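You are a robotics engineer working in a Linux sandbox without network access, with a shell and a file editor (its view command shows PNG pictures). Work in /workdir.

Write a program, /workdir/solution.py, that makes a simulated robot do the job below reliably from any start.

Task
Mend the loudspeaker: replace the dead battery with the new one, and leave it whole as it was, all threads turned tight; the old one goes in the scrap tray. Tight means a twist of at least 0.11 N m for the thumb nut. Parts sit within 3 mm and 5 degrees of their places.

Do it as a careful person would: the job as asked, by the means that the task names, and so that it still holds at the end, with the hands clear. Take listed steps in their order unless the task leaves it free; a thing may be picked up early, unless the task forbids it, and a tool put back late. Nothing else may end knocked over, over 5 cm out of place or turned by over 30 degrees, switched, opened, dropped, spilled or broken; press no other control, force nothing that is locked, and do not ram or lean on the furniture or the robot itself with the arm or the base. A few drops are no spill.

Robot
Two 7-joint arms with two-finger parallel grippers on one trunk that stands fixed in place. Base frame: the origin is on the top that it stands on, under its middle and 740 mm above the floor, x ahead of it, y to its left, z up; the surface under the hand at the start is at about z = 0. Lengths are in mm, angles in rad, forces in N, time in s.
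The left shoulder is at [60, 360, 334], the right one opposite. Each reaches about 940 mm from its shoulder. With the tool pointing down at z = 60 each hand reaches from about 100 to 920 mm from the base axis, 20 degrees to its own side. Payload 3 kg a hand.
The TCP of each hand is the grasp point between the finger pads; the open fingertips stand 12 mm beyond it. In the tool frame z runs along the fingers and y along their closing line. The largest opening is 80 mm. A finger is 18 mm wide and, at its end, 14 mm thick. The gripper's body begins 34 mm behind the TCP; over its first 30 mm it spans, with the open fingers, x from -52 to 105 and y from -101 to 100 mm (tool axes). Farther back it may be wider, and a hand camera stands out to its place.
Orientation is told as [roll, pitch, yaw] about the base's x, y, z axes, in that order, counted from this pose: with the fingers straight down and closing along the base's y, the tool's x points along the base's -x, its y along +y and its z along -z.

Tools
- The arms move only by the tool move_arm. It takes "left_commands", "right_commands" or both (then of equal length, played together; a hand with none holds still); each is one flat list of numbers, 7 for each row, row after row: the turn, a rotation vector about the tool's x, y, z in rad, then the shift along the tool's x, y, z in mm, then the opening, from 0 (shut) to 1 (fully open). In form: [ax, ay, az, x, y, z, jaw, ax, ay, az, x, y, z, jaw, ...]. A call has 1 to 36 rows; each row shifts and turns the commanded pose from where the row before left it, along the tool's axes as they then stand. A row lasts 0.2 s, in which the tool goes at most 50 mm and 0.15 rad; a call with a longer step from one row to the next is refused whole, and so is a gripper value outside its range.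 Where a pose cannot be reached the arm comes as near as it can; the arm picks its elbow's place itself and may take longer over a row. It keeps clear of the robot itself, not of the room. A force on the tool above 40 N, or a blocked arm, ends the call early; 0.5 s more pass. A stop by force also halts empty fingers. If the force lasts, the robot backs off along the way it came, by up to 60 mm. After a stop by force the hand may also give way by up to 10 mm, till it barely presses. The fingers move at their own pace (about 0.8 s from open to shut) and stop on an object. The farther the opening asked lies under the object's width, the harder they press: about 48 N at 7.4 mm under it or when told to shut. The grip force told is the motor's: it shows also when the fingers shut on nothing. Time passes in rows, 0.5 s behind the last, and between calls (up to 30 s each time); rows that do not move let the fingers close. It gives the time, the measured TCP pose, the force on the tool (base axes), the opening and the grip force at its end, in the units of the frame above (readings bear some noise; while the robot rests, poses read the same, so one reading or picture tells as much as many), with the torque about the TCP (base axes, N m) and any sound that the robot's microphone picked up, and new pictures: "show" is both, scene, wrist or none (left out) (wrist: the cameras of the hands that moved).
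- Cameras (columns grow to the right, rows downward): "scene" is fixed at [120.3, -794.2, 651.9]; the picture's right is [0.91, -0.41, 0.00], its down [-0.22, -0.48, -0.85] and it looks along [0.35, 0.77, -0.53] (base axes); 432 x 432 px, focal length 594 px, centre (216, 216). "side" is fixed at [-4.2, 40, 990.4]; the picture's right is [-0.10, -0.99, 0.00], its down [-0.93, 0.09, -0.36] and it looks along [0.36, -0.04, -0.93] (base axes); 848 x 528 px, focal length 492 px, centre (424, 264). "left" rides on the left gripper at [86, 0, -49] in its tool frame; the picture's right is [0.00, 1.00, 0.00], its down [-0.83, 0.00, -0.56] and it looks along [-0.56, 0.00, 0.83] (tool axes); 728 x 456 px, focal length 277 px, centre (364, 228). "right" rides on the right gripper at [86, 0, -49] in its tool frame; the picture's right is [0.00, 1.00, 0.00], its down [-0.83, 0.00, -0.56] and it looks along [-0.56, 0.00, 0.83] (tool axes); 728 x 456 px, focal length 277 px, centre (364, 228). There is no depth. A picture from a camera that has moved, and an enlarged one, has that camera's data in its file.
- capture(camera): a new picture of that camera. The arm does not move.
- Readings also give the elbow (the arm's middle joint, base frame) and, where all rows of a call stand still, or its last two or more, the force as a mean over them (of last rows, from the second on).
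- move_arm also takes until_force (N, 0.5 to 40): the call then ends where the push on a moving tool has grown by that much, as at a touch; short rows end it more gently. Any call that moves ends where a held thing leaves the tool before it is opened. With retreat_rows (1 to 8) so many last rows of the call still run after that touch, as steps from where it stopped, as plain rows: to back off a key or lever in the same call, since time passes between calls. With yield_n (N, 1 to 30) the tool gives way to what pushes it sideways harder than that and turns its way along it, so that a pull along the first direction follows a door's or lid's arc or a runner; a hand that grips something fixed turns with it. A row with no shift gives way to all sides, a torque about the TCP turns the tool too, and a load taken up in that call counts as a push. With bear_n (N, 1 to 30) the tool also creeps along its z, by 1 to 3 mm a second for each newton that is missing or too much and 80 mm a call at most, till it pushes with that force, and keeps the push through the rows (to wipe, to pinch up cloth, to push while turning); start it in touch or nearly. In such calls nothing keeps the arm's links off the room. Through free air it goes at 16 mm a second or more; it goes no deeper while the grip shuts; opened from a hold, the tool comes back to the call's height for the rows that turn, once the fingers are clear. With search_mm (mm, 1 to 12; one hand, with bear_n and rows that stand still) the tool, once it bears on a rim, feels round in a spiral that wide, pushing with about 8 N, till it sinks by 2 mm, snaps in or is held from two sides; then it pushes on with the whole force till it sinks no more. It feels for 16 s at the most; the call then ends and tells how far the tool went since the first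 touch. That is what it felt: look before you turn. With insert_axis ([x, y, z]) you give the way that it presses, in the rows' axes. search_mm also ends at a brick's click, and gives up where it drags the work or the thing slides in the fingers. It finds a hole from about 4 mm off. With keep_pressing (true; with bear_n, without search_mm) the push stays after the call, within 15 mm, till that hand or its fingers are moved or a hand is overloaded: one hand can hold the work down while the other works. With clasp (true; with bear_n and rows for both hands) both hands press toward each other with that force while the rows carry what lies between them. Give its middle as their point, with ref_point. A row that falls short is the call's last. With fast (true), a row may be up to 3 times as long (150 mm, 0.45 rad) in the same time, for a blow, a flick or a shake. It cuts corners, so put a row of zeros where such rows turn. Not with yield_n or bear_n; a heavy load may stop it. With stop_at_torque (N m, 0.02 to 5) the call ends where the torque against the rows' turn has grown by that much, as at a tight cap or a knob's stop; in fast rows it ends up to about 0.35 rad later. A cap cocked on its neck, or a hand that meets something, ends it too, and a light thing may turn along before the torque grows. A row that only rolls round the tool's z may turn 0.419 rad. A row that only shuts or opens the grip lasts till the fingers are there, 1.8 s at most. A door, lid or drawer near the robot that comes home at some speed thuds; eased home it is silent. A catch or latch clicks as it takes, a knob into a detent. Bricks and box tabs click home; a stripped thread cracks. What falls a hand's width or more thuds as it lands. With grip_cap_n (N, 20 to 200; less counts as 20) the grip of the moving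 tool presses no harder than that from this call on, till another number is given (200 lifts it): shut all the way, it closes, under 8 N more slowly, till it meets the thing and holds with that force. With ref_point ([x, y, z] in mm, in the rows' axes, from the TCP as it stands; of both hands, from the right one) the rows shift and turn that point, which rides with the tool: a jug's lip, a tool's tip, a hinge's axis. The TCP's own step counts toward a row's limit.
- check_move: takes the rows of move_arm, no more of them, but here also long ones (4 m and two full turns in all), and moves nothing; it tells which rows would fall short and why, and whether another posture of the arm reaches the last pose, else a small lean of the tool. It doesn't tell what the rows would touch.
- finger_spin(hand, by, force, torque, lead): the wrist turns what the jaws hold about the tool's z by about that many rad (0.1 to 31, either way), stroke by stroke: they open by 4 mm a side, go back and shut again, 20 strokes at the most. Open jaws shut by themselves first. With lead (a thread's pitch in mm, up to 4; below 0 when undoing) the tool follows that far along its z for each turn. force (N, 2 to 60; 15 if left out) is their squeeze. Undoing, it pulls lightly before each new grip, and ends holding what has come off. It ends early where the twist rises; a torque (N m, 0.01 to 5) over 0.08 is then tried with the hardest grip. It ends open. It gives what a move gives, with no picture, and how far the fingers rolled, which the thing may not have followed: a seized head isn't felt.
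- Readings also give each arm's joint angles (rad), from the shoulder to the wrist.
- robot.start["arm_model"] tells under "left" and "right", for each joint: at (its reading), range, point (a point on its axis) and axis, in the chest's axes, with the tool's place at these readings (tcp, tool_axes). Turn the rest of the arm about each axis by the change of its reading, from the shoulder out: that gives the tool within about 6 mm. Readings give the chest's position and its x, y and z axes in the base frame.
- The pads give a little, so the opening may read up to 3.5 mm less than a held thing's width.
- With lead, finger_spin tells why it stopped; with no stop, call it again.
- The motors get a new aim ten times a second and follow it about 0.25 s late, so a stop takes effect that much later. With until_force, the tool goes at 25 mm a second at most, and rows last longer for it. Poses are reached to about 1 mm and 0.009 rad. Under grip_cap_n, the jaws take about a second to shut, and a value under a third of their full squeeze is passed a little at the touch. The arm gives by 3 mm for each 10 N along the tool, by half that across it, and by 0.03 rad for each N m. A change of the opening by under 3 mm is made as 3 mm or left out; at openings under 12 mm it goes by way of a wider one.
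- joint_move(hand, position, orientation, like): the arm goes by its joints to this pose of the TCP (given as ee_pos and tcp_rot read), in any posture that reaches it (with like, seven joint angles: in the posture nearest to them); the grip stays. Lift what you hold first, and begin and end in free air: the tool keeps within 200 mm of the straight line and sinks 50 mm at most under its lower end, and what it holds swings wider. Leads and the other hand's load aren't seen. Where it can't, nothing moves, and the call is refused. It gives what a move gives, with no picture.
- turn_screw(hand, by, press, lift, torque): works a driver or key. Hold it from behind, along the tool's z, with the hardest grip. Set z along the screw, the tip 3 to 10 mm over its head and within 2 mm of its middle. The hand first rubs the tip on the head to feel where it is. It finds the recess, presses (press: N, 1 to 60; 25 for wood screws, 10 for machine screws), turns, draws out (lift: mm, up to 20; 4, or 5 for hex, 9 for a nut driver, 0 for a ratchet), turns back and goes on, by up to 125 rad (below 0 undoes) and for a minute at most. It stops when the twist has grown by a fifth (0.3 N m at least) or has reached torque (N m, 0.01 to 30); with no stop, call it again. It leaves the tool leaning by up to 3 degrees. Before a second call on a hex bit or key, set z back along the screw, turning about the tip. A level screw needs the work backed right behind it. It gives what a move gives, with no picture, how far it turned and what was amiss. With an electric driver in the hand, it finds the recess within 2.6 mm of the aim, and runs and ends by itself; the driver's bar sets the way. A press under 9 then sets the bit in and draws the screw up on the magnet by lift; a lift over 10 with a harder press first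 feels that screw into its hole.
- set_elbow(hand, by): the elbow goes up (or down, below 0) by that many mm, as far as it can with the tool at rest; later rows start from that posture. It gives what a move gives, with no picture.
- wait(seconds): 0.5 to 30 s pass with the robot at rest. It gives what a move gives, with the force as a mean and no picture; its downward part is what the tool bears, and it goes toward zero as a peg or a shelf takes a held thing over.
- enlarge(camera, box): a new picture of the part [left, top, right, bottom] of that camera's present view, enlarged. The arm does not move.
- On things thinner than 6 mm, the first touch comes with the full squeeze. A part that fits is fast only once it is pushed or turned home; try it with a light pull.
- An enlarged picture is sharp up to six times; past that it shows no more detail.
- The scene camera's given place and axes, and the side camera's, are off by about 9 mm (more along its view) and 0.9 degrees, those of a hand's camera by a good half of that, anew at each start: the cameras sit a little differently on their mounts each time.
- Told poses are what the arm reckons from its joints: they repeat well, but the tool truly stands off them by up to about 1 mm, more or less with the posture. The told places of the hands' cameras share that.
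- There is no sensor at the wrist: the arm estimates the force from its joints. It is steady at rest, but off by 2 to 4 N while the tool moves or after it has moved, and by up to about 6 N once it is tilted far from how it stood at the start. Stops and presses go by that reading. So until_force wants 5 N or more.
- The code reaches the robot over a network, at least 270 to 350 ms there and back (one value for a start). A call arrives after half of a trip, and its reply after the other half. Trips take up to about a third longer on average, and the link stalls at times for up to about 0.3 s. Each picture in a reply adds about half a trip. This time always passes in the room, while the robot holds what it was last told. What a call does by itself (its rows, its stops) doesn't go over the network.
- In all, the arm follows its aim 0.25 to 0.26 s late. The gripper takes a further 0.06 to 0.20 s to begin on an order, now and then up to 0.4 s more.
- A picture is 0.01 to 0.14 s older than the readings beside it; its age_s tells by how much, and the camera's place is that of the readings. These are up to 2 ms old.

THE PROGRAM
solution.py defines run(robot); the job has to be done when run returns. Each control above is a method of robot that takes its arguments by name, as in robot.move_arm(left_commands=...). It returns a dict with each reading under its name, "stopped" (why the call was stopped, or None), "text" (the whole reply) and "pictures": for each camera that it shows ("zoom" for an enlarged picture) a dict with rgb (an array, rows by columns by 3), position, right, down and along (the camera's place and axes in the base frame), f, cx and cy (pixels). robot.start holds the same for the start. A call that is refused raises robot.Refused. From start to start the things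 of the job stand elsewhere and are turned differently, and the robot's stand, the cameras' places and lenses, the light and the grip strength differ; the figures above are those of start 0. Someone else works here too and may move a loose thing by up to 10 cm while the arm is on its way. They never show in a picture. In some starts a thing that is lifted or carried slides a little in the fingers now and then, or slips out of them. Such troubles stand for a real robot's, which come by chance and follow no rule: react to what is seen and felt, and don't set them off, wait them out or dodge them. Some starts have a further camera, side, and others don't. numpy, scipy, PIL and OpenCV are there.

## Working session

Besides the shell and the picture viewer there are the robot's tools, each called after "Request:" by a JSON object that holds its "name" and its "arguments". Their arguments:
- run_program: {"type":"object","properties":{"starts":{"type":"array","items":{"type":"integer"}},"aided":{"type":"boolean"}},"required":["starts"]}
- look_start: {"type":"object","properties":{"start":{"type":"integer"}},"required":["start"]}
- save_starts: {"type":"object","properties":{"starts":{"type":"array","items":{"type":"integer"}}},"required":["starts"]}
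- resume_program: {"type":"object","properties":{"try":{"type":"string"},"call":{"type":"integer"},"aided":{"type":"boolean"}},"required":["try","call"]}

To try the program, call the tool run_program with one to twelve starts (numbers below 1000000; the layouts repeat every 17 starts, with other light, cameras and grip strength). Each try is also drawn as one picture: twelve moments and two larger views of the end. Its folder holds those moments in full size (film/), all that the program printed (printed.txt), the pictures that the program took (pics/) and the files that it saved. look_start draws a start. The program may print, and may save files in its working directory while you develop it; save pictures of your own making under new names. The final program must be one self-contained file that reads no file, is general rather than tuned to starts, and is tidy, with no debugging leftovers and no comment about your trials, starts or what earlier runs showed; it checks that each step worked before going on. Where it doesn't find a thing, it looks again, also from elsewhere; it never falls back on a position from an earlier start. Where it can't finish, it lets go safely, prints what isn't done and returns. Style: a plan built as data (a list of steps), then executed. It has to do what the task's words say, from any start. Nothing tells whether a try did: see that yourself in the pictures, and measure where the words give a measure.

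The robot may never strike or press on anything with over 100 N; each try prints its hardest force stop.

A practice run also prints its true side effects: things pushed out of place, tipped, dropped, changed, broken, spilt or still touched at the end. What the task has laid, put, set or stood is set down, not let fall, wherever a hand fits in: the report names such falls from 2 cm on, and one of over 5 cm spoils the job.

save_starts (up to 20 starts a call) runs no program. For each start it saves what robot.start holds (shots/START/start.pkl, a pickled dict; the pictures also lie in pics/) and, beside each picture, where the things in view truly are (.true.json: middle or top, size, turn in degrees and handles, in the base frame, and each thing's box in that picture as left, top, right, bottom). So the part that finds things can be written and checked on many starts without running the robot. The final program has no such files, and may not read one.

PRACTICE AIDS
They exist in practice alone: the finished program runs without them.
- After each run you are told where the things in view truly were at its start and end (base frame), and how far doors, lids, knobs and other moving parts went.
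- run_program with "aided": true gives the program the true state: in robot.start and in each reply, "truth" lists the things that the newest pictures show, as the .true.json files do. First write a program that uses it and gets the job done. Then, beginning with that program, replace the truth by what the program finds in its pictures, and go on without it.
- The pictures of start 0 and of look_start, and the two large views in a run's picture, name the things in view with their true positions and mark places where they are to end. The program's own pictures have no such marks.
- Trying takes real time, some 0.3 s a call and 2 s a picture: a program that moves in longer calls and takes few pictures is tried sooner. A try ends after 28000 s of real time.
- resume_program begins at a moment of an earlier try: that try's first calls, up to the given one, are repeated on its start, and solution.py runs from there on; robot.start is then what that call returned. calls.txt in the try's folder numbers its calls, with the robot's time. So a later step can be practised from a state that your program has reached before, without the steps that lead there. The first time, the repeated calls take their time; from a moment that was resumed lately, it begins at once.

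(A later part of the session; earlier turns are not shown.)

Request:
{"name": "run_program", "arguments": {"starts": [0,18,26,27], "aided": true}}

```text
start 0: the program ran to its end; ended at 728 s after 212 calls; force stops 0; side effects: none; picture: runs/023_start0/film.png
truly, at the start (base frame, mm): new battery middle [201.0, -104.0, 5.0], turned -62.0 degrees; grille cover middle [318.0, 30.0, 40.0], turned -90.0 degrees; scrap tray top [366.0, -155.0, 4.0], turned -103.0 degrees; power bank sleeve middle [468.0, -425.0, 41.0], turned -90.0 degrees; leaflet middle [586.0, -18.0, 133.0], turned -95.0 degrees; upper cell spacer middle [403.0, -490.0, 12.0], turned -90.0 degrees; scrap tray middle [366.0, -155.0, 12.0], turned 77.0 degrees; round cell middle [258.0, -380.0, 36.0], turned -90.0 degrees; lower cell spacer middle [338.0, -490.0, 7.0], turned -90.0 degrees; round cell middle [258.0, -414.0, 36.0], turned -90.0 degrees; round cell middle [258.0, -448.0, 36.0], turned -90.0 degrees; round cell middle [258.0, -482.0, 36.0], turned -90.0 degrees; usb module middle [408.0, -605.0, 6.0], turned -90.0 degrees; leaflet middle [637.0, -690.0, 133.0], turned -90.0 degrees; round cell middle [258.0, -516.0, 36.0], turned -90.0 degrees
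truly, at the end (base frame, mm): new battery middle [318.0, 31.0, 23.0], turned -90.0 degrees; grille cover middle [319.0, 31.0, 41.0], turned -90.0 degrees; dead battery middle [369.0, -157.0, 9.0], turned -43.0 degrees; scrap tray top [366.0, -155.0, 4.0], turned -103.0 degrees; speaker back shell middle [318.0, 30.0, 28.0], turned -90.0 degrees; scrap tray middle [366.0, -155.0, 12.0], turned 77.0 degrees; leaflet middle [586.0, -18.0, 133.0], turned -95.0 degrees
The loudspeaker is mended. cpu 15

start 18: the program ran to its end; ended at 709 s after 205 calls; force stops 0; side effects: none; picture: runs/023_start18/film.png
truly, at the start (base frame, mm): new battery middle [153.0, 117.0, 5.0], turned -145.0 degrees; grille cover middle [268.0, 80.0, 40.0], turned -90.0 degrees; scrap tray top [216.0, -171.0, 4.0], turned 133.0 degrees; leaflet middle [509.0, 50.0, 133.0], turned -84.0 degrees; power bank sleeve middle [418.0, -375.0, 41.0], turned -90.0 degrees; speaker back shell middle [268.0, 80.0, 28.0], turned -90.0 degrees; scrap tray middle [216.0, -171.0, 12.0], turned -47.0 degrees
truly, at the end (base frame, mm): new battery middle [268.0, 80.0, 23.0], turned -89.0 degrees; grille cover middle [268.0, 81.0, 41.0], turned -89.0 degrees; dead battery middle [223.0, -167.0, 9.0], turned -165.0 degrees; scrap tray top [216.0, -171.0, 4.0], turned 133.0 degrees; leaflet middle [509.0, 50.0, 133.0], turned -84.0 degrees; speaker back shell middle [268.0, 80.0, 28.0], turned -90.0 degrees; scrap tray middle [216.0, -171.0, 12.0], turned -47.0 degrees
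The loudspeaker is mended. cpu 15

start 26: the program ran to its end; ended at 299 s after 87 calls; force stops 0; side effects: sp nut0 is still touched; picture: runs/023_start26/film.png
truly, at the start (base frame, mm): new battery middle [414.0, 163.0, 5.0], turned 44.0 degrees; grille cover middle [318.0, 130.0, 40.0], turned -90.0 degrees; scrap tray top [429.0, -93.0, 4.0], turned 168.0 degrees; leaflet middle [570.0, 249.0, 133.0], turned -87.0 degrees; power bank sleeve middle [468.0, -325.0, 41.0], turned -90.0 degrees; scrap tray middle [429.0, -93.0, 12.0], turned -12.0 degrees; speaker back shell middle [318.0, 130.0, 28.0], turned -90.0 degrees; upper cell spacer middle [403.0, -390.0, 12.0], turned -90.0 degrees
truly, at the end (base frame, mm): new battery middle [414.0, 163.0, 5.0], turned 44.0 degrees; thumb nut middle [295.0, -69.0, 28.0], turned 116.0 degrees; thumb nut middle [205.0, -25.0, 5.0], turned 114.0 degrees; grille cover middle [205.0, 126.0, 21.0], turned -90.0 degrees; scrap tray top [429.0, -93.0, 4.0], turned 168.0 degrees; scrap tray middle [429.0, -93.0, 12.0], turned -12.0 degrees; speaker back shell middle [318.0, 130.0, 28.0], turned -90.0 degrees; round cell middle [258.0, -280.0, 36.0], turned -90.0 degrees; round cell middle [258.0, -314.0, 36.0], turned -90.0 degrees; round cell middle [258.0, -348.0, 36.0], turned -90.0 degrees; power bank sleeve middle [468.0, -325.0, 41.0], turned -90.0 degrees; round cell middle [258.0, -382.0, 36.0], turned -90.0 degrees; lower cell spacer middle [338.0, -390.0, 7.0], turned -90.0 degrees; upper cell spacer middle [403.0, -390.0, 12.0], turned -90.0 degrees; round cell middle [258.0, -416.0, 36.0], turned -90.0 degrees; round cell middle [258.0, -450.0, 36.0], turned -90.0 degrees
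While trying to unscrew the left nut: a pose was out of reach.
While trying to unscrew the left nut: a pose was out of reach.
While trying to unscrew the left nut: a pose was out of reach.
While trying to unscrew the left nut: a pose was out of reach.
While trying to unscrew the left nut: a pose was out of reach.
Not done: unscrew the left nut; take out the driver plate; take out the board; put the dead battery in the scrap tray; put in the new battery; put back the boar cpu 8

start 27: the program ran to its end; ended at 738 s after 220 calls; force stops 0; side effects: none; picture: runs/023_start27/film.png
truly, at the start (base frame, mm): new battery middle [425.0, 267.0, 5.0], turned -113.0 degrees; grille cover middle [318.0, 230.0, 40.0], turned -90.0 degrees; scrap tray top [400.0, -23.0, 4.0], turned -170.0 degrees; leaflet middle [601.0, 309.0, 133.0], turned -92.0 degrees; scrap tray middle [400.0, -23.0, 12.0], turned 10.0 degrees; power bank sleeve middle [468.0, -225.0, 41.0], turned -90.0 degrees; speaker back shell middle [318.0, 230.0, 28.0], turned -90.0 degrees
truly, at the end (base frame, mm): new battery middle [318.0, 230.0, 23.0], turned -90.0 degrees; grille cover middle [318.0, 231.0, 41.0], turned -90.0 degrees; dead battery middle [402.0, -21.0, 9.0], turned -79.0 degrees; scrap tray top [400.0, -23.0, 4.0], turned -170.0 degrees; speaker back shell middle [318.0, 230.0, 28.0], turned -90.0 degrees; scrap tray middle [400.0, -23.0, 12.0], turned 10.0 degrees; leaflet middle [601.0, 309.0, 133.0], turned -92.0 degrees
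The loudspeaker is mended. cpu 15
```

```bash
cd /workdir; sed -n '/== take off/,/== unscrew the right/p;/== put the dead/,$p' runs/023_start0/out.txt | grep -v '     spot' | sed 's/>look_from>look//; s/remove>//; s/fit>//' | cut -c1-170
```

```text
== take off the cover
#10 t43 survey (337.9 -65.1 359.7 | 90.1 t16.9) d[-0.2, 0.5, -0.3] F[-0.7, -1.1, 1.1] Tz0.05 w80.0 q0.1
#11 t47 take_out>inspect_speaker (318.4 30.7 104.6 | 90.0 t0.3) d[0.3, 0.3, -0.4] F[0.8, -0.1, -1.1] Tz-0.10 w80.0 q0.1
     fit v8 cover (318.1 30.4 19.0 | -89.9 t0.0) -> (318.8 30.0 19.0 | -90.0 t0.0) a1.00 TRUE [318.0, 30.0] -90.0 0 z19.0
#12 t51 take_out>grasp (318.8 30.3 45.4 | 90.0 t0.3) d[0.0, 0.3, 0.4] F[-1.2, -0.4, -0.4] Tz0.00 w68.0 q0.1
#13 t53 take_out>grasp>look (318.6 30.4 45.2 | 90.0 t0.3) d[-0.2, 0.4, 0.2] F[-1.6, -0.3, -0.5] Tz0.00 w57.4 q0.1
     fit v9 cover (318.8 30.0 19.0 | -90.0 t0.0) -> (318.6 30.3 19.0 | -89.9 t0.0) a0.78 TRUE [319.0, 30.0] -90.0 0 z19.0
     fit v9 cover (318.6 30.3 19.0 | -89.9 t0.0) -> (318.6 30.3 19.0 | -89.9 t0.2) a0.89 TRUE [319.0, 30.0] -90.0 0 z19.0
#14 t55 unclip (319.2 30.5 45.6 | 90.1 t0.9) d[-7.6, 0.5, 0.6] F[-20.1, -0.7, 4.8] Tz-0.24 w57.4 q0.1
#15 t56 unclip (319.3 30.5 45.6 | 90.1 t1.0) d[-7.5, 0.5, -1.4] F[-19.3, 0.1, 2.0] Tz-0.23 w57.4 q0.1
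#16 t57 unclip (319.3 30.5 45.7 | 90.1 t1.1) d[-7.5, 0.5, -2.3] F[-18.6, 0.7, -0.4] Tz-0.25 w57.4 q0.1
#17 t58 unclip (319.4 30.5 45.8 | 90.1 t1.2) d[-7.4, 0.5, -3.2] F[-17.8, 1.5, -3.1] Tz-0.24 w57.4 q0.1
#18 t59 unclip (319.5 30.5 45.8 | 90.1 t1.3) d[-7.3, 0.5, -4.2] F[-16.9, 2.5, -6.0] Tz-0.25 w57.4 q0.1
#19 t60 unclip (325.0 30.6 51.4 | 90.1 t0.2) d[-1.8, 0.6, 0.4] F[-7.6, -1.0, 0.9] Tz-0.10 w57.4 q0.1 heard: pop
#20 t61 unclip (318.8 30.5 51.3 | 90.0 t0.2) d[0.0, 0.5, 0.3] F[-0.7, -1.5, -2.2] Tz-0.06 w57.4 q0.1
#21 t65 lay_aside>lower (205.4 49.9 81.1 | 90.0 t0.2) d[0.4, -0.2, -0.1] F[-0.4, -1.4, 0.7] Tz-0.04 w57.4 q0.2
     fit v10 cover (205.4 49.8 54.9 | -89.9 t0.2) -> (205.4 49.8 54.9 | -89.8 t0.1) a0.86 TRUE [205.0, 50.0] -90.0 0 z55.0
     fit v10 cover (205.4 49.8 54.9 | -89.9 t0.2) -> (205.4 49.8 54.9 | -89.9 t0.2) a0.88 TRUE [205.0, 50.0] -90.0 0 z55.0
#22 t71 lay_aside>lower (205.8 51.1 25.9 | 90.0 t0.3) d[0.8, 1.0, 4.7] F[0.2, 0.0, 1.1] Tz0.06 w57.4 q0.1 stopped in row 22: TOUCH
     gap -0.3
#23 t72 lay_aside>let_go (205.4 50.6 25.8 | 90.0 t0.2) d[0.4, 0.5, -0.1] F[-0.3, -0.3, 1.4] Tz0.01 w67.4 q0.1
#24 t74 lay_aside>look (205.2 50.3 86.1 | 90.0 t0.3) d[0.2, 0.2, 0.2] F[-1.2, 0.8, -2.3] Tz-0.12 w67.4 q0.2
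     fit v11 cover (205.7 51.0 0.0 | -89.9 t0.0) -> (205.6 50.7 -0.0 | -89.9 t0.0) a1.00 TRUE [206.0, 50.0] -90.0 0 z0.0
== unscrew the right nut
== put the dead battery in the scrap tray
#99 t350 scrap>find (368.0 -182.2 319.4 | 89.9 t17.0) d[-0.3, -0.2, -0.6] F[1.5, -0.9, -0.9] Tz-0.08 w80.0 q0.2
#100 t354 scrap>take_out>inspect_speaker (318.1 30.9 95.4 | 90.7 t0.2) d[-0.5, -0.1, 0.1] F[-0.7, -0.3, -0.2] Tz-0.02 w80.0 q0.4
     fit v37 dead battery (318.6 31.0 18.0 | -89.1 t0.0) -> (318.2 30.8 18.0 | -89.3 t0.0) a1.00 TRUE [318.0, 30.0] -90.0 0 z18.0
#101 t358 scrap>take_out>grasp (318.4 30.4 35.2 | 90.7 t0.2) d[0.2, -0.4, -0.1] F[0.6, -1.7, 0.1] Tz0.00 w44.0 q0.2
#102 t360 scrap>take_out>grasp>look (318.5 30.5 35.3 | 90.7 t0.2) d[0.3, -0.3, 0.0] F[0.6, -1.9, 0.1] Tz-0.01 w32.6 q0.2
     fit v38 dead battery (318.2 30.8 18.0 | -89.3 t0.0) -> (318.5 31.2 18.0 | -89.2 t0.0) a0.62 TRUE [318.0, 30.0] -89.0 0 z18.0
     fit v38 dead battery (318.5 31.2 18.0 | -89.2 t0.0) -> (318.5 31.0 18.1 | -89.3 t0.2) a0.62 TRUE [318.0, 30.0] -89.0 0 z18.0
#103 t364 scrap (368.9 -157.2 91.0 | 137.2 t0.2) d[0.6, -0.6, -0.3] F[-1.1, 0.9, -1.3] Tz0.00 w32.6 q0.4
     fit v39 scrap tray (367.8 -156.1 -0.0 | 77.1 t0.0) -> (364.9 -155.7 0.0 | 77.4 t0.0) a0.71 TRUE [366.0, -155.0] 77.0 0 z0.0
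#104 t367 scrap>lower (368.1 -156.5 50.6 | 137.2 t0.3) d[-0.2, 0.1, -0.7] F[0.7, -0.9, 1.1] Tz-0.01 w32.6 q0.3
     fit v40 dead battery (367.7 -156.1 33.4 | -42.8 t0.3) -> (367.2 -155.7 33.0 | -43.0 t0.2) a0.79 TRUE [368.0, -157.0] -43.0 0 z34.0
     fit v40 dead battery (367.7 -156.1 33.4 | -42.8 t0.3) -> (367.7 -156.1 33.4 | -42.8 t0.3) a0.77 TRUE [368.0, -157.0] -43.0 0 z34.0
#105 t371 scrap>lower (368.8 -156.7 21.3 | 137.2 t0.3) d[0.5, -0.1, 5.0] F[0.4, 0.5, 1.5] Tz0.00 w32.6 q0.1 stopped in row 16: TOUCH
     gap -0.0
#106 t372 scrap>let_go (368.7 -156.7 21.2 | 137.2 t0.3) d[0.4, -0.1, -0.1] F[0.3, 0.1, 0.3] Tz-0.01 w42.7 q0.1
#107 t374 scrap>look (368.4 -156.7 110.7 | 137.1 t0.3) d[0.1, -0.1, -0.6] F[0.8, -0.9, -1.7] Tz-0.17 w42.7 q0.6
     fit v41 scrap tray (364.9 -155.7 0.0 | 77.4 t0.0) -> (366.0 -155.5 0.0 | 77.2 t0.0) a1.00 TRUE [366.0, -155.0] 77.0 0 z0.0
     fit v41 dead battery (368.3 -156.2 4.0 | -42.8 t0.0) -> (367.5 -156.0 4.0 | -42.9 t0.0) a0.49 TRUE [369.0, -157.0] -43.0 0 z4.0
== put in the new battery
#108 t378 bring>inspect_speaker (318.0 31.1 114.5 | 90.9 t0.2) d[-0.6, 0.1, -0.5] F[-0.5, -0.8, -2.0] Tz-0.13 w79.7 q0.6
     fit v42 shell (318.6 31.0 3.0 | -89.1 t0.0) -> (318.0 28.5 3.0 | -89.5 t0.0) a0.87 TRUE [318.0, 30.0] -90.0 0 z3.0
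     grip 3 False
#109 t381 bring>fetch>inspect (201.0 -104.5 77.1 | 119.5 t0.2) d[0.7, -0.7, -0.2] F[1.3, -1.4, -0.3] Tz-0.02 w79.7 q1.1
     fit v43 new battery (200.3 -103.8 -0.0 | 119.3 t0.0) -> (201.1 -104.3 0.0 | 118.0 t0.0) a1.00 TRUE [201.0, -104.0] -62.0 0 z0.0
     grip 0 True
#110 t383 bring>fetch>inspect (201.0 -104.5 77.0 | 118.1 t0.1) d[-0.1, -0.2, -0.3] F[1.7, -1.0, -0.1] Tz0.02 w79.7 q1.1
     fit v44 new battery (201.1 -104.3 0.0 | -62.0 t0.0) -> (201.2 -104.1 0.0 | -61.7 t0.0) a1.00 TRUE [201.0, -104.0] -62.0 0 z0.0
     grip 0 True
#111 t389 bring>fetch>grasp (201.3 -104.5 17.2 | 118.1 t0.1) d[0.1, -0.4, -0.1] F[1.6, 0.0, 0.4] Tz0.07 w43.7 q2.2
#112 t391 bring>fetch>grasp>look (201.3 -104.4 17.0 | 118.2 t0.2) d[0.1, -0.3, -0.3] F[1.7, -0.5, 0.6] Tz0.09 w32.6 q2.2
     fit v45 new battery (201.2 -104.1 0.0 | -61.7 t0.0) -> (201.2 -104.1 0.0 | -62.6 t0.0) a0.75 TRUE [201.0, -105.0] -63.0 0 z0.0
     fit v45 new battery (201.2 -104.1 0.0 | -62.6 t0.0) -> (201.4 -104.2 0.2 | -62.9 t0.2) a0.77 TRUE [201.0, -105.0] -63.0 0 z0.0
#113 t396 insert>lower (318.0 28.6 50.1 | 91.6 t0.3) d[0.1, 0.4, 0.1] F[1.8, 0.1, 0.0] Tz-0.04 w32.6 q2.1
     fit v46 new battery (318.2 28.8 33.3 | -89.5 t0.4) -> (318.1 28.1 33.7 | -89.1 t0.4) a0.83 TRUE [318.0, 28.0] -89.0 0 z33.0
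     fit v46 new battery (318.2 28.8 33.3 | -89.5 t0.4) -> (318.2 28.8 33.3 | -89.5 t0.4) a0.86 TRUE [318.0, 28.0] -89.0 0 z33.0
#114 t399 insert>lower (317.6 29.5 35.1 | 91.6 t0.2) d[-0.3, 1.3, 5.1] F[-1.4, 0.3, 2.6] Tz0.01 w32.6 q2.2 stopped in row 12: TOUCH
     gap 0.1
#115 t401 let_go (318.1 28.0 34.9 | 91.6 t0.2) d[0.2, -0.2, -0.2] F[-0.2, -0.1, 1.3] Tz-0.05 w42.7 q2.2
#116 t404 inspect_speaker (318.0 27.9 95.1 | 90.5 t0.2) d[0.0, -0.6, -0.2] F[0.5, -0.7, -1.8] Tz-0.07 w79.7 q2.0
     fit v47 new battery (318.0 28.5 18.0 | -89.5 t0.0) -> (317.9 29.7 18.0 | -89.6 t0.0) a1.00 TRUE [318.0, 29.0] -89.0 0 z18.0
== put back the board
#117 t406 raise_elbow (318.0 28.1 94.9 | 90.6 t0.3) d[0.0, -0.2, -0.3] F[0.7, -1.1, -0.2] Tz-0.07 w79.7 q2.5 right hand out of reach, approached as far as the arm can: ro
#118 t408 bring>inspect_speaker (318.3 28.6 114.9 | 90.5 t0.1) d[0.3, 0.1, -0.1] F[0.5, -0.5, -1.4] Tz-0.11 w79.7 q2.4
     fit v48 shell (318.0 28.5 3.0 | -89.5 t0.0) -> (318.1 28.7 3.0 | -89.6 t0.0) a0.98 TRUE [318.0, 30.0] -90.0 0 z3.0
     grip 0 True
#119 t412 bring>fetch>inspect (430.0 35.3 75.2 | 1.2 t0.1) d[-0.2, 0.1, 0.2] F[1.3, 0.1, -0.1] Tz-0.06 w79.7 q2.3
     fit v49 board (430.2 35.2 -0.0 | -88.8 t0.0) -> (430.3 35.4 -0.0 | -88.6 t0.0) a0.90 TRUE [430.0, 35.0] -89.0 0 z0.0
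     grip 0 True
#120 t417 bring>fetch>grasp (430.4 36.1 15.0 | 1.2 t0.1) d[0.1, 0.7, 0.0] F[1.9, -0.3, -2.6] Tz-0.07 w22.1 q2.4
#121 t418 bring>fetch>grasp>look (430.4 36.2 15.3 | 1.5 t0.0) d[0.1, 0.8, 0.3] F[2.2, -1.0, -2.0] Tz0.01 w10.7 q2.4
     fit v50 board (430.3 35.4 -0.0 | -88.6 t0.0) -> (430.8 36.2 -0.0 | -88.6 t0.0) a0.79 TRUE [430.0, 36.0] -89.0 0 z0.0
     fit v50 board (430.8 36.2 -0.0 | -88.6 t0.0) -> (430.8 36.3 -0.1 | -88.7 t0.3) a0.79 TRUE [430.0, 36.0] -89.0 0 z0.0
#122 t423 insert>lower (318.2 28.7 78.5 | 0.4 t0.3) d[0.5, 0.0, 0.2] F[2.2, 0.9, -0.9] Tz-0.04 w10.7 q2.3
     fit v51 board (318.6 28.9 63.1 | -89.8 t0.3) -> (318.6 28.8 63.0 | -89.6 t0.4) a0.68 TRUE [318.0, 29.0] -90.0 0 z63.0
     fit v51 board (318.6 28.9 63.1 | -89.8 t0.3) -> (318.6 28.9 63.1 | -89.8 t0.3) a0.68 TRUE [318.0, 29.0] -90.0 0 z63.0
#123 t427 insert>lower (317.7 29.2 44.4 | 0.4 t0.3) d[-0.0, 0.5, 5.1] F[2.7, 0.1, -0.5] Tz0.10 w10.7 q2.4 stopped in row 17: TOUCH
     gap 0.1
#124 t428 let_go (317.7 29.2 44.3 | 0.4 t0.3) d[-0.0, 0.5, -0.1] F[2.8, 0.0, -0.9] Tz0.03 w20.6 q2.4
#125 t432 inspect_speaker (317.5 28.8 104.1 | 0.4 t0.2) d[-0.6, 0.1, 0.1] F[0.3, 0.3, -1.4] Tz-0.14 w79.7 q2.1
     fit v52 board (318.1 28.7 29.0 | -89.6 t0.0) -> (318.0 28.8 29.0 | -89.4 t0.0) a0.75 TRUE [318.0, 29.0] -90.0 0 z29.0
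== put back the driver plate
#126 t433 raise_elbow (318.7 28.4 103.9 | 0.4 t0.2) d[0.8, -0.3, -0.1] F[-0.9, 1.2, -1.6] Tz-0.12 w79.7 q2.5 right hand out of reach, approached as far as the arm can: ro
#127 t435 bring>inspect_speaker (317.5 29.1 104.0 | 0.4 t0.2) d[-0.5, 0.3, 0.0] F[-0.7, 0.8, -1.6] Tz-0.09 w79.7 q2.5
     fit v53 board (318.0 28.8 29.0 | -89.4 t0.0) -> (318.2 29.1 29.0 | -89.3 t0.0) a0.77 TRUE [318.0, 29.0] -90.0 0 z29.0
     grip 0 True
#128 t440 bring>fetch>inspect (323.2 349.5 81.2 | 90.9 t0.2) d[-1.0, 0.4, 0.2] F[1.1, 0.6, -0.2] Tz-0.04 w79.7 q2.5
     fit v54 driver plate (324.2 349.1 -0.0 | -89.3 t0.0) -> (325.2 350.0 0.0 | -89.4 t0.0) a0.99 TRUE [326.0, 349.0] -90.0 0 z0.0
     grip 0 True
#129 t444 bring>fetch>grasp (324.7 350.2 21.5 | 90.9 t0.2) d[-0.5, 0.2, 0.5] F[-0.6, -2.0, -0.8] Tz-0.04 w55.7 q2.5
#130 t445 bring>fetch>grasp>look (324.7 350.1 21.6 | 90.8 t0.3) d[-0.5, 0.1, 0.6] F[-0.1, -1.9, -0.9] Tz0.03 w45.4 q2.5
     fit v55 driver plate (325.2 350.0 0.0 | -89.4 t0.0) -> (324.6 350.1 0.0 | -89.6 t0.0) a0.38 TRUE [325.0, 349.0] -89.0 0 z0.0
     fit v55 driver plate (324.6 350.1 0.0 | -89.6 t0.0) -> (324.7 349.5 0.8 | -89.2 t0.1) a0.86 TRUE [325.0, 349.0] -89.0 0 z0.0
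#131 t451 insert>lower (319.1 29.5 73.8 | 90.8 t0.3) d[0.8, 0.4, 0.2] F[1.3, -0.4, 1.2] Tz-0.05 w45.4 q2.3
     fit v56 driver plate (319.1 28.9 53.0 | -89.2 t0.1) -> (319.1 28.8 53.0 | -89.2 t0.2) a0.87 TRUE [319.0, 28.0] -89.0 0 z52.0
     fit v56 driver plate (319.1 28.9 53.0 | -89.2 t0.1) -> (319.1 28.9 53.0 | -89.2 t0.1) a0.85 TRUE [319.0, 28.0] -89.0 0 z52.0
#132 t453 insert>lower (318.8 29.6 73.7 | 90.9 t0.2) d[0.5, 0.5, 26.3] F[1.2, -0.3, 1.0] Tz-0.04 w45.4 q2.3 stopped in row 4: TOUCH
#133 t456 insert>lower (318.2 30.5 64.0 | 90.9 t0.3) d[-0.1, 1.4, 16.6] F[0.0, 4.4, 0.0] Tz-0.13 w45.4 q2.3 stopped in row 8: TOUCH
     gap 11.6
#134 t458 insert (318.5 31.4 53.4 | 90.8 t0.7) d[0.2, 2.3, -10.6] F[0.6, -0.7, -0.3] Tz-0.02 w45.4 q2.4 the right tool went since the first touch: [0.1, 0.5, -9.0] stoppe
#135 t460 insert (318.5 31.5 53.4 | 90.8 t0.7) d[0.0, 0.1, 5.0] F[-0.1, -0.5, 0.5] Tz-0.04 w45.4 q2.4 stopped in row 3: TOUCH
#136 t462 let_go (318.5 31.5 53.3 | 90.8 t0.7) d[0.0, 0.1, -0.1] F[0.3, -0.4, -0.2] Tz-0.02 w55.4 q2.4
#137 t464 inspect_speaker (318.0 28.9 111.7 | 90.9 t0.2) d[-0.2, -0.2, -0.1] F[0.7, -0.1, -1.1] Tz-0.12 w80.0 q2.1
     fit v57 driver plate (318.2 29.1 30.8 | -89.3 t0.0) -> (318.9 31.7 30.8 | -89.0 t0.0) a0.63 TRUE [319.0, 30.0] -90.0 2 z30.0
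== screw the right nut tight
#138 t466 raise_elbow (317.8 29.0 111.3 | 90.8 t0.1) d[-0.3, -0.0, -0.5] F[-0.8, -0.5, -0.7] Tz-0.07 w80.0 q2.5 right hand out of reach, approached as far as the arm can:
#139 t468 screw_on>bring>inspect_speaker (318.5 31.6 112.0 | 90.8 t0.1) d[-0.4, -0.1, 0.2] F[-0.9, -0.8, -0.3] Tz-0.05 w80.0 q2.4
     fit v58 driver plate (318.9 31.7 30.8 | -89.0 t0.0) -> (318.9 32.0 30.8 | -89.0 t0.0) a0.61 TRUE [319.0, 30.0] -90.0 2 z30.0
     grip 0 True
#140 t473 screw_on>bring>fetch>inspect (385.3 216.0 74.8 | 0.2 t0.1) d[0.3, 0.3, 0.5] F[1.8, -0.6, -1.7] Tz-0.07 w80.0 q2.4
     fit v59 right nut (385.0 215.7 0.0 | -179.9 t0.0) -> (386.1 216.6 0.0 | -179.6 t0.0) a0.98 TRUE [386.0, 216.0] 119.0 0 z0.0
     grip 0 True
#141 t477 screw_on>bring>fetch>grasp (385.5 216.5 14.5 | 0.3 t0.2) d[-0.6, -0.1, 0.2] F[0.9, -1.6, 1.1] Tz-0.02 w27.8 q2.5
#142 t478 screw_on>bring>fetch>grasp>look (386.1 216.5 14.1 | 0.3 t0.1) d[0.0, -0.1, -0.2] F[0.9, -1.6, 1.2] Tz-0.03 w16.6 q2.5
     fit v60 right nut (386.1 216.6 0.0 | -179.6 t0.0) -> (386.2 216.6 0.0 | 179.1 t0.0) a0.84 TRUE [386.0, 216.0] 119.0 0 z0.0
     fit v60 right nut (386.2 216.6 0.0 | 179.1 t0.0) -> (386.3 216.6 0.2 | 179.2 t2.8) a0.97 TRUE [386.0, 216.0] 119.0 0 z0.0
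#143 t487 screw_on>insert>lower (319.9 -25.9 77.2 | -131.3 t0.2) d[0.0, 0.0, 0.1] F[0.4, -1.5, -1.4] Tz-0.02 w16.6 q2.6
#144 t488 screw_on>insert>lower (320.0 -25.8 77.1 | -130.9 t0.2) d[0.1, 0.1, 0.0] F[-0.4, -1.9, -2.0] Tz-0.12 w16.6 q2.6
     fit v61 right nut (320.0 -26.0 63.2 | 48.0 t2.7) -> (320.2 -25.8 63.3 | 48.0 t2.1) a0.88 TRUE [320.0, -26.0] -13.0 0 z63.0
     fit v61 right nut (320.0 -26.0 63.2 | 48.0 t2.7) -> (320.0 -26.0 63.2 | 48.0 t2.7) a0.90 TRUE [320.0, -26.0] -13.0 0 z63.0
#145 t491 screw_on>insert>lower (320.4 -26.1 66.3 | -130.9 t0.1) d[0.5, -0.2, 5.8] F[-0.8, -1.2, -0.7] Tz0.06 w16.6 q2.6 stopped in row 10: TOUCH
     gap 0.8
#146 t493 screw_on>let_go (320.4 -26.1 66.3 | -130.9 t0.2) d[0.5, -0.2, 0.0] F[-1.0, -1.1, -0.9] Tz0.07 w26.7 q2.6
#147 t494 screw_on>stroke (320.4 -26.1 66.3 | -130.9 t0.2) d[0.5, -0.1, 0.6] F[-0.9, -1.2, -0.9] Tz0.07 w26.7 q2.6
#148 t498 screw_on>stroke (320.0 -27.2 65.2 | -34.6 t0.2) d[0.1, -1.2, 0.1] F[4.1, -1.7, 0.0] Tz-0.14 w16.3 q2.0
#149 t502 screw_on>stroke (320.3 -25.8 65.3 | -130.7 t0.2) d[0.4, 0.2, 0.2] F[0.1, -0.4, -0.3] Tz-0.04 w27.4 q2.6
#150 t505 screw_on>stroke (318.5 -26.9 65.3 | -34.7 t0.3) d[-1.4, -0.9, 0.8] F[0.2, -3.8, -1.0] Tz-0.01 w16.3 q2.0
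#151 t509 screw_on>stroke (319.9 -25.8 65.4 | -131.0 t0.0) d[-0.0, 0.2, 0.9] F[-0.9, 0.5, -1.3] Tz0.01 w27.4 q2.6
#152 t513 screw_on>stroke (318.8 -26.4 65.6 | -34.7 t0.4) d[-1.1, -0.4, 1.7] F[-1.5, -5.1, -0.7] Tz-0.17 w16.8 q2.0
#153 t517 screw_on>stroke (319.9 -25.9 65.2 | -130.8 t0.3) d[-0.0, 0.1, 1.3] F[1.2, -2.4, 1.7] Tz-0.05 w26.9 q2.6
#154 t521 screw_on>stroke (318.4 -26.1 65.6 | -34.5 t0.5) d[-1.5, -0.1, 2.2] F[-3.9, -2.2, 4.1] Tz-0.06 w16.5 q2.0
#155 t525 screw_on>stroke (320.0 -26.1 64.7 | -131.0 t0.3) d[0.1, -0.1, 1.3] F[1.4, -2.1, 0.4] Tz-0.20 w27.5 q2.5
#156 t527 screw_on>stroke (319.7 -27.1 63.3 | -156.1 t0.2) d[-0.2, -1.1, 0.5] F[0.4, -2.0, -0.1] Tz0.00 w16.3 q2.5 stopped in row 4: TWIST
#157 t529 screw_on>stroke (320.1 -26.2 63.0 | -131.3 t0.0) d[0.2, -0.2, -0.3] F[-1.4, -0.4, -0.7] Tz-0.11 w27.4 q2.5
#158 t534 screw_on>stroke (319.1 -26.4 63.2 | -35.4 t0.4) d[-0.8, -0.4, 0.5] F[-1.8, -5.6, -0.5] Tz-0.07 w16.3 q2.0
#159 t539 screw_on>stroke (320.2 -25.2 63.7 | -131.3 t0.3) d[0.3, 0.8, 1.0] F[1.3, -1.9, -2.3] Tz-0.07 w27.4 q2.6
#160 t543 screw_on>stroke (318.9 -26.6 63.5 | -34.7 t0.5) d[-1.0, -0.6, 1.4] F[-2.4, -3.7, 0.7] Tz-0.02 w16.3 q2.0
#161 t547 screw_on>stroke (320.2 -25.7 63.0 | -131.1 t0.2) d[0.3, 0.3, 0.9] F[0.5, -0.3, 0.3] Tz-0.07 w27.4 q2.5
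#162 t551 screw_on>stroke (319.1 -26.7 62.8 | -35.1 t0.3) d[-0.8, -0.7, 1.3] F[-2.2, -4.8, -0.6] Tz-0.03 w16.3 q2.0
#163 t555 screw_on>stroke (320.3 -26.1 63.0 | -131.1 t0.2) d[0.4, -0.1, 1.5] F[0.4, -2.4, -1.8] Tz-0.02 w27.4 q2.5
#164 t559 screw_on>stroke (318.6 -26.4 62.3 | -35.1 t0.4) d[-1.3, -0.4, 1.3] F[-5.7, -2.4, 2.5] Tz-0.05 w16.8 q2.0
#165 t563 screw_on>stroke (319.4 -26.4 61.6 | -131.0 t0.2) d[-0.5, -0.4, 0.6] F[-0.5, -0.5, -0.8] Tz-0.09 w26.9 q2.5
#166 t566 screw_on>stroke (319.7 -29.2 61.2 | 122.0 t0.0) d[-0.2, -3.2, 0.2] F[0.4, -1.3, -1.8] Tz-0.07 w16.8 q2.2 stopped in row 7: TWIST
#167 t568 screw_on>stroke (319.8 -26.0 60.9 | -131.0 t0.1) d[-0.1, 0.0, -0.1] F[1.9, -1.0, -1.0] Tz-0.05 w26.9 q2.5
#168 t573 screw_on>stroke (319.9 -26.5 60.8 | -158.5 t0.4) d[-0.0, -0.5, -0.2] F[1.4, -2.3, -2.4] Tz-0.04 w17.0 q2.5 stopped in row 10: TWIST
#169 t575 screw_on (319.7 -26.5 90.4 | -158.5 t0.4) d[-0.2, 0.0, -0.4] F[0.6, -1.1, -1.8] Tz-0.17 w26.9 q2.3
== screw the left nut tight
#170 t576 raise_elbow (319.7 -26.2 90.4 | -158.4 t0.4) d[-0.2, 0.3, -0.4] F[1.1, -1.2, -1.9] Tz-0.10 w26.9 q2.6 right hand out of reach, approached as far as the arm can:
#171 t581 screw_on>bring>inspect_speaker (318.8 32.0 111.6 | 91.3 t0.2) d[-0.1, 0.0, -0.2] F[0.2, -1.3, -1.7] Tz-0.07 w80.0 q2.3
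     fit v62 driver plate (318.9 32.0 30.8 | -89.0 t0.0) -> (318.2 31.6 30.8 | -89.8 t0.0) a0.96 TRUE [318.0, 31.0] -90.0 0 z31.0
     grip 0 True
#172 t586 screw_on>bring>fetch>inspect (323.3 231.0 74.8 | 0.3 t0.1) d[-1.2, 0.2, 0.5] F[-0.5, -2.0, -1.1] Tz-0.04 w80.0 q2.3
     fit v63 left nut (324.5 230.8 0.0 | -179.9 t0.0) -> (325.1 232.0 0.0 | -178.4 t0.0) a0.93 TRUE [325.0, 232.0] 115.0 0 z0.0
     grip 0 True
#173 t590 screw_on>bring>fetch>grasp (325.0 232.2 14.7 | 1.8 t0.1) d[-0.1, 0.2, 0.4] F[-0.7, -1.2, 0.8] Tz0.01 w27.7 q2.4
#174 t592 screw_on>bring>fetch>grasp>look (324.8 232.2 14.9 | 1.8 t0.1) d[-0.3, 0.2, 0.6] F[-0.6, -1.2, 1.0] Tz0.02 w16.3 q2.4
     fit v64 left nut (325.1 232.0 0.0 | -178.4 t0.0) -> (325.1 232.5 0.0 | -176.1 t0.0) a0.81 TRUE [325.0, 232.0] 110.0 0 z0.0
     fit v64 left nut (325.1 232.5 0.0 | -176.1 t0.0) -> (324.5 232.4 0.5 | -176.1 t1.5) a0.81 TRUE [325.0, 232.0] 110.0 0 z0.0
#175 t600 screw_on>insert>lower (318.2 95.8 78.9 | -131.1 t0.2) d[0.0, 1.1, 1.0] F[-0.1, -1.7, 0.5] Tz-0.09 w16.3 q2.6
#176 t602 screw_on>insert>lower (318.1 90.8 78.4 | -123.2 t0.2) d[0.1, 0.8, 0.5] F[-1.0, -1.2, 0.0] Tz-0.19 w16.3 q2.6
     fit v65 left nut (318.4 91.0 64.0 | 58.9 t1.3) -> (317.5 89.8 63.2 | 58.8 t3.5) a0.82 TRUE [318.0, 90.0] -15.0 0 z64.0
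     fit v65 left nut (318.4 91.0 64.0 | 58.9 t1.3) -> (318.4 91.0 64.0 | 58.9 t1.3) a0.75 TRUE [318.0, 90.0] -15.0 0 z64.0
#177 t605 screw_on>insert>lower (318.3 89.6 66.5 | -123.2 t0.2) d[0.3, -0.4, 5.2] F[-1.1, -2.2, 2.0] Tz0.00 w16.3 q2.6 stopped in row 11: TOUCH
     gap 0.2
#178 t607 screw_on>let_go (317.9 90.9 66.4 | -123.2 t0.2) d[-0.1, 0.9, -0.1] F[-1.0, -1.2, 0.5] Tz0.04 w26.4 q2.6
#179 t608 screw_on>stroke (318.3 89.5 65.2 | -123.2 t0.2) d[0.3, -0.1, -0.5] F[-1.2, -1.9, 0.2] Tz0.01 w26.4 q2.6
#180 t612 screw_on>stroke (317.7 89.3 64.8 | -26.7 t0.2) d[-0.3, -0.3, -0.3] F[-2.2, -3.9, -1.2] Tz-0.09 w16.3 q2.0
#181 t616 screw_on>stroke (318.4 90.1 65.9 | -122.8 t0.2) d[0.4, 0.5, 0.8] F[-0.4, -1.4, -1.4] Tz-0.08 w27.4 q2.7
#182 t619 screw_on>stroke (317.1 89.4 65.1 | -26.9 t0.2) d[-0.9, -0.2, 0.6] F[-3.2, -2.6, -1.8] Tz0.00 w16.6 q2.0
#183 t623 screw_on>stroke (317.9 90.0 64.9 | -123.0 t0.2) d[-0.1, 0.4, 0.4] F[1.4, -0.8, -0.1] Tz-0.07 w26.7 q2.6
#184 t627 screw_on>stroke (317.5 89.2 64.3 | -26.6 t0.1) d[-0.5, -0.4, 0.4] F[-2.4, -3.5, -1.0] Tz-0.08 w17.0 q2.0
#185 t631 screw_on>stroke (317.9 89.7 64.7 | -122.9 t0.0) d[-0.1, 0.1, 0.8] F[-0.4, -0.5, -2.4] Tz-0.06 w26.9 q2.6
#186 t634 screw_on>stroke (317.7 89.2 64.0 | -26.7 t0.3) d[-0.3, -0.4, 0.6] F[-1.6, -3.1, -1.2] Tz-0.11 w16.3 q2.0
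#187 t638 screw_on>stroke (318.0 89.9 64.8 | -122.9 t0.1) d[-0.0, 0.3, 1.4] F[-0.6, -1.4, -1.5] Tz-0.08 w27.4 q2.6
#188 t642 screw_on>stroke (317.6 89.3 63.7 | -26.8 t0.2) d[-0.4, -0.3, 0.9] F[-0.8, -3.6, -1.7] Tz-0.06 w16.3 q2.0
#189 t646 screw_on>stroke (318.1 90.2 63.7 | -122.8 t0.1) d[0.1, 0.6, 0.9] F[-0.3, -0.5, -0.7] Tz0.02 w27.4 q2.6
#190 t650 screw_on>stroke (317.8 89.3 63.0 | -26.4 t0.3) d[-0.2, -0.3, 0.8] F[-1.5, -0.9, -0.6] Tz-0.12 w16.8 q2.0
#191 t654 screw_on>stroke (318.3 89.5 63.8 | -122.6 t0.2) d[0.3, -0.1, 1.6] F[-0.9, 0.4, 0.4] Tz-0.07 w26.9 q2.6
#192 t657 screw_on>stroke (317.2 89.3 63.1 | -26.7 t0.2) d[-0.8, -0.3, 1.5] F[-1.3, -2.1, 4.5] Tz-0.09 w16.5 q2.0
#193 t661 screw_on>stroke (317.9 90.0 62.6 | -123.1 t0.3) d[-0.1, 0.4, 1.0] F[0.9, -0.8, 0.0] Tz-0.07 w27.5 q2.7
#194 t665 screw_on>stroke (317.2 89.5 62.0 | -26.6 t0.2) d[-0.8, -0.1, 1.0] F[-0.5, -1.2, 1.2] Tz-0.05 w16.3 q2.0
#195 t669 screw_on>stroke (318.0 89.5 61.8 | -122.8 t0.3) d[-0.0, -0.1, 0.8] F[0.6, -1.6, -0.3] Tz-0.07 w27.4 q2.6
#196 t671 screw_on>stroke (317.7 89.2 61.5 | 141.8 t0.2) d[-0.3, -0.4, 0.5] F[-2.0, 0.0, 0.0] Tz-0.12 w16.3 q2.4 stopped in row 7: TWIST
#197 t674 screw_on>stroke (318.6 88.6 61.3 | -123.0 t0.3) d[0.6, -1.0, 0.3] F[0.3, -1.3, 0.3] Tz-0.02 w27.4 q2.6
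#198 t677 screw_on>stroke (318.5 89.7 60.9 | -133.9 t0.2) d[0.5, 0.1, -0.1] F[2.0, -0.9, -0.4] Tz-0.06 w17.0 q2.6 stopped in row 5: TWIST
#199 t679 screw_on (317.7 89.3 90.8 | -133.9 t0.2) d[-0.8, -0.4, -0.1] F[2.7, -0.9, -1.9] Tz-0.11 w26.9 q2.5
== clip the cover on
#200 t680 raise_elbow (318.3 89.4 91.2 | -133.9 t0.2) d[-0.2, -0.3, 0.3] F[2.4, 0.1, -0.9] Tz-0.07 w26.9 q2.7 right hand out of reach, approached as far as the arm can: r
#201 t686 clip_on>bring>inspect_speaker (318.0 31.2 112.0 | 90.3 t0.2) d[-0.2, -0.4, 0.2] F[0.1, -1.9, -3.3] Tz-0.04 w80.0 q2.0
     fit v66 driver plate (318.2 31.6 30.8 | -89.8 t0.0) -> (318.2 31.2 30.8 | -90.1 t0.0) a0.92 TRUE [318.0, 31.0] -90.0 0 z31.0
     grip 0 True
#202 t689 clip_on>bring>fetch>inspect (205.6 49.5 85.6 | 90.4 t0.2) d[0.0, -0.2, -0.4] F[0.2, -0.8, -1.0] Tz0.04 w80.0 q2.1
     fit v67 cover (205.6 49.7 -0.0 | -89.8 t0.0) -> (202.8 51.2 -0.0 | -90.7 t0.0) a0.00
#203 t694 clip_on>bring>fetch>inspect>find (300.0 17.3 320.1 | 90.2 t17.2) d[0.0, -0.4, 0.1] F[-1.4, -2.7, -0.6] Tz-0.01 w80.0 q1.2
     grip 0 True
#204 t699 clip_on>bring>fetch>inspect (146.2 -10.1 86.6 | 89.4 t0.3) d[0.4, -0.5, 0.6] F[0.8, -0.8, 0.5] Tz-0.06 w80.0 q0.6
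     fit v69 cover (145.8 -9.6 -0.0 | -90.8 t0.0) -> (145.7 -9.0 -0.0 | -90.8 t0.0) a1.00 TRUE [145.0, -9.0] -91.0 0 z0.0
     grip 0 True
#205 t703 clip_on>bring>fetch>grasp (146.2 -9.7 25.9 | 89.4 t0.3) d[0.5, -0.7, -0.1] F[-0.4, -0.5, -1.2] Tz-0.06 w68.0 q0.2
#206 t705 clip_on>bring>fetch>grasp>look (146.1 -9.8 26.0 | 89.4 t0.2) d[0.4, -0.8, 0.0] F[-0.2, -0.7, -0.5] Tz-0.08 w57.4 q0.2
     fit v70 cover (145.7 -9.0 -0.0 | -90.8 t0.0) -> (146.1 -8.8 -0.0 | -90.6 t0.0) a0.86 TRUE [146.0, -9.0] -91.0 0 z0.0
     fit v70 cover (146.1 -8.8 -0.0 | -90.6 t0.0) -> (146.0 -8.9 -0.2 | -90.6 t0.1) a0.89 TRUE [146.0, -9.0] -91.0 0 z0.0
#207 t711 clip_on>insert>lower (317.8 30.8 92.3 | 90.0 t0.2) d[-0.4, 0.6, 0.3] F[0.8, -1.5, -1.2] Tz-0.08 w57.4 q0.4
     fit v71 cover (317.7 31.7 66.1 | -90.0 t0.3) -> (317.8 31.7 66.1 | -90.0 t0.2) a0.89 TRUE [318.0, 31.0] -90.0 0 z66.0
     fit v71 cover (317.7 31.7 66.1 | -90.0 t0.3) -> (317.7 31.7 66.1 | -90.0 t0.3) a0.89 TRUE [318.0, 31.0] -90.0 0 z66.0
#208 t715 clip_on>insert>lower (318.7 30.0 46.3 | 89.9 t0.2) d[0.5, -0.2, 6.3] F[-0.7, -1.4, 0.5] Tz-0.04 w57.4 q0.3 stopped in row 18: TOUCH
     gap 1.3
#209 t718 clip_on (318.8 30.2 46.2 | 89.9 t0.2) d[0.6, 0.0, 11.9] F[-1.5, -3.2, 3.1] Tz-0.10 w57.4 q0.3 stopped in row 10: TOUCH
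#210 t720 clip_on>let_go (318.8 30.2 46.1 | 89.9 t0.2) d[0.6, 0.0, -0.1] F[-0.4, -1.8, 0.1] Tz-0.09 w67.4 q0.3
#211 t722 clip_on>inspect_speaker (318.7 30.9 104.8 | 90.0 t0.3) d[0.5, -0.3, -0.2] F[0.4, -0.6, -0.9] Tz-0.11 w80.0 q0.5
     fit v72 cover (318.2 31.2 19.0 | -90.1 t0.0) -> (318.6 31.1 19.0 | -90.0 t0.0) a0.88 TRUE [319.0, 31.0] -90.0 0 z20.0
== stand back
#212 t727 stand_back>survey (338.6 -65.0 360.4 | 90.2 t17.1) d[0.0, -0.1, 0.4] F[-0.2, -0.2, 0.5] Tz-0.04 w80.0 q0.5
The loudspeaker is mended.
```

```bash
cd /workdir && sed -n '/== unscrew the left/,$p' runs/023_start26/out.txt | grep -v 'stroke' | cut -c1-330 | head -24
```

```text
== unscrew the left nut
#53 t174 raise_elbow (204.4 -25.2 73.2 | -124.0 t0.3) d[-0.2, 0.4, -0.6] F[-0.4, 0.4, 0.2] Tz-0.05 w26.8 q0.7 right hand out of reach, approached as far as the arm can: row 1
#54 t183 remove>survey>look_from>look (339.3 34.0 359.6 | 90.1 t17.4) d[0.8, -0.1, -0.4] F[-0.6, -0.4, 0.7] Tz0.04 w79.6 q1.3
     spot v19 scrap tray (429.7 -92.6 -0.0 | 167.7 t0.0)
     spot v19 new battery (414.3 163.1 -0.0 | 41.9 t0.0)
     spot v19 cover (204.7 125.7 0.0 | -90.1 t0.0)
     spot v19 right nut (203.7 -24.8 -0.0 | -0.1 t0.0)
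#55 t188 remove>unscrew>inspect_speaker>look_from>look (319.2 129.9 112.1 | 89.9 t0.1) d[0.7, -0.2, 0.3] F[0.4, 0.6, 0.6] Tz0.02 w79.6 q1.9
     fit v20 driver plate (318.5 130.1 30.8 | -90.0 t0.0) -> (318.2 130.2 30.8 | -89.8 t0.0) a0.88 TRUE [318.0, 130.0] -90.0 0 z31.0
#56 t193 remove>unscrew>straddle>look_from>look (318.1 188.5 91.6 | -22.2 t0.1) d[0.2, 0.3, 0.6] F[-1.7, 0.3, -0.7] Tz-0.10 w26.8 q2.1
#57 t196 remove>unscrew>straddle (317.9 188.5 61.0 | -22.1 t0.2) d[-0.0, 0.3, 0.0] F[-1.0, -0.3, 0.4] Tz0.16 w26.8 q2.2
#76 t264 remove>unscrew>look (317.8 188.6 65.2 | -118.6 t0.1) d[-0.1, 0.4, -0.5] F[-1.1, 0.2, 0.6] Tz-0.03 w16.9 q2.9
#77 t266 remove>unscrew>look (317.9 188.5 68.2 | -118.6 t0.1) d[-0.0, 0.3, -1.0] F[0.0, 0.0, 1.5] Tz-0.02 w16.9 q2.8
     fit v23 driver plate (318.2 130.2 30.8 | -89.8 t0.0) -> (318.1 130.3 30.8 | -90.2 t0.2) a0.51 TRUE [318.0, 130.0] -90.0 0 z31.0
     fit v22 driver plate (318.2 130.2 30.8 | -89.8 t0.0) -> (318.1 130.7 31.0 | -90.2 t0.1) a0.52 TRUE [318.0, 130.0] -90.0 0 z31.0
     fit v22 left nut (317.9 188.2 51.4 | -89.8 t0.0) -> (317.7 188.3 51.4 | -87.0 t0.0) a0.62 TRUE [318.0, 189.0] 119.0 0 z52.0
     fit v23 left nut (317.8 188.2 54.4 | -87.0 t0.0) -> (318.0 188.5 54.6 | -87.0 t3.8) a0.73 TRUE [318.0, 189.0] 119.0 0 z55.0
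#78 t270 remove>lay_aside>lower>look_from>look (294.5 -70.4 67.9 | -121.6 t0.1) d[-0.6, -0.7, -0.9] F[0.3, -0.5, -0.1] Tz0.01 w16.9 q2.6
     fit v24 left nut (294.6 -70.4 54.3 | -90.0 t3.8) -> (294.8 -70.0 54.5 | -90.1 t3.2) a0.82 TRUE [295.0, -70.0] 116.0 0 z54.0
     fit v24 left nut (294.6 -70.4 54.3 | -90.0 t3.8) -> (294.6 -70.4 54.3 | -90.0 t3.8) a0.82 TRUE [295.0, -70.0] 116.0 0 z54.0
#79 t274 remove>lay_aside>lower (295.4 -68.7 36.5 | -121.7 t0.7) d[0.3, 1.0, 27.7] F[-1.1, 0.2, 0.8] Tz-0.01 w16.9 q2.9 right hand out of reach, approached as far as the arm can: row 12 (row 12: joint 3, 7 at its end (1 is at the shoulder); short by 6.0 mm and 0.017 rad)
While trying to unscrew the left nut: a pose was out of reach.
#80 t276 lay_aside>lower>look_from>look (295.0 -70.1 68.7 | -121.6 t0.1) d[-0.1, -0.4, -0.1] F[-0.5, 0.1, -0.3] Tz-0.16 w16.9 q2.7
     fit v25 left nut (295.1 -70.2 55.1 | -90.0 t4.0) -> (295.3 -69.9 55.2 | -90.0 t3.8) a0.84 TRUE [295.0, -70.0] 116.0 0 z55.0
```

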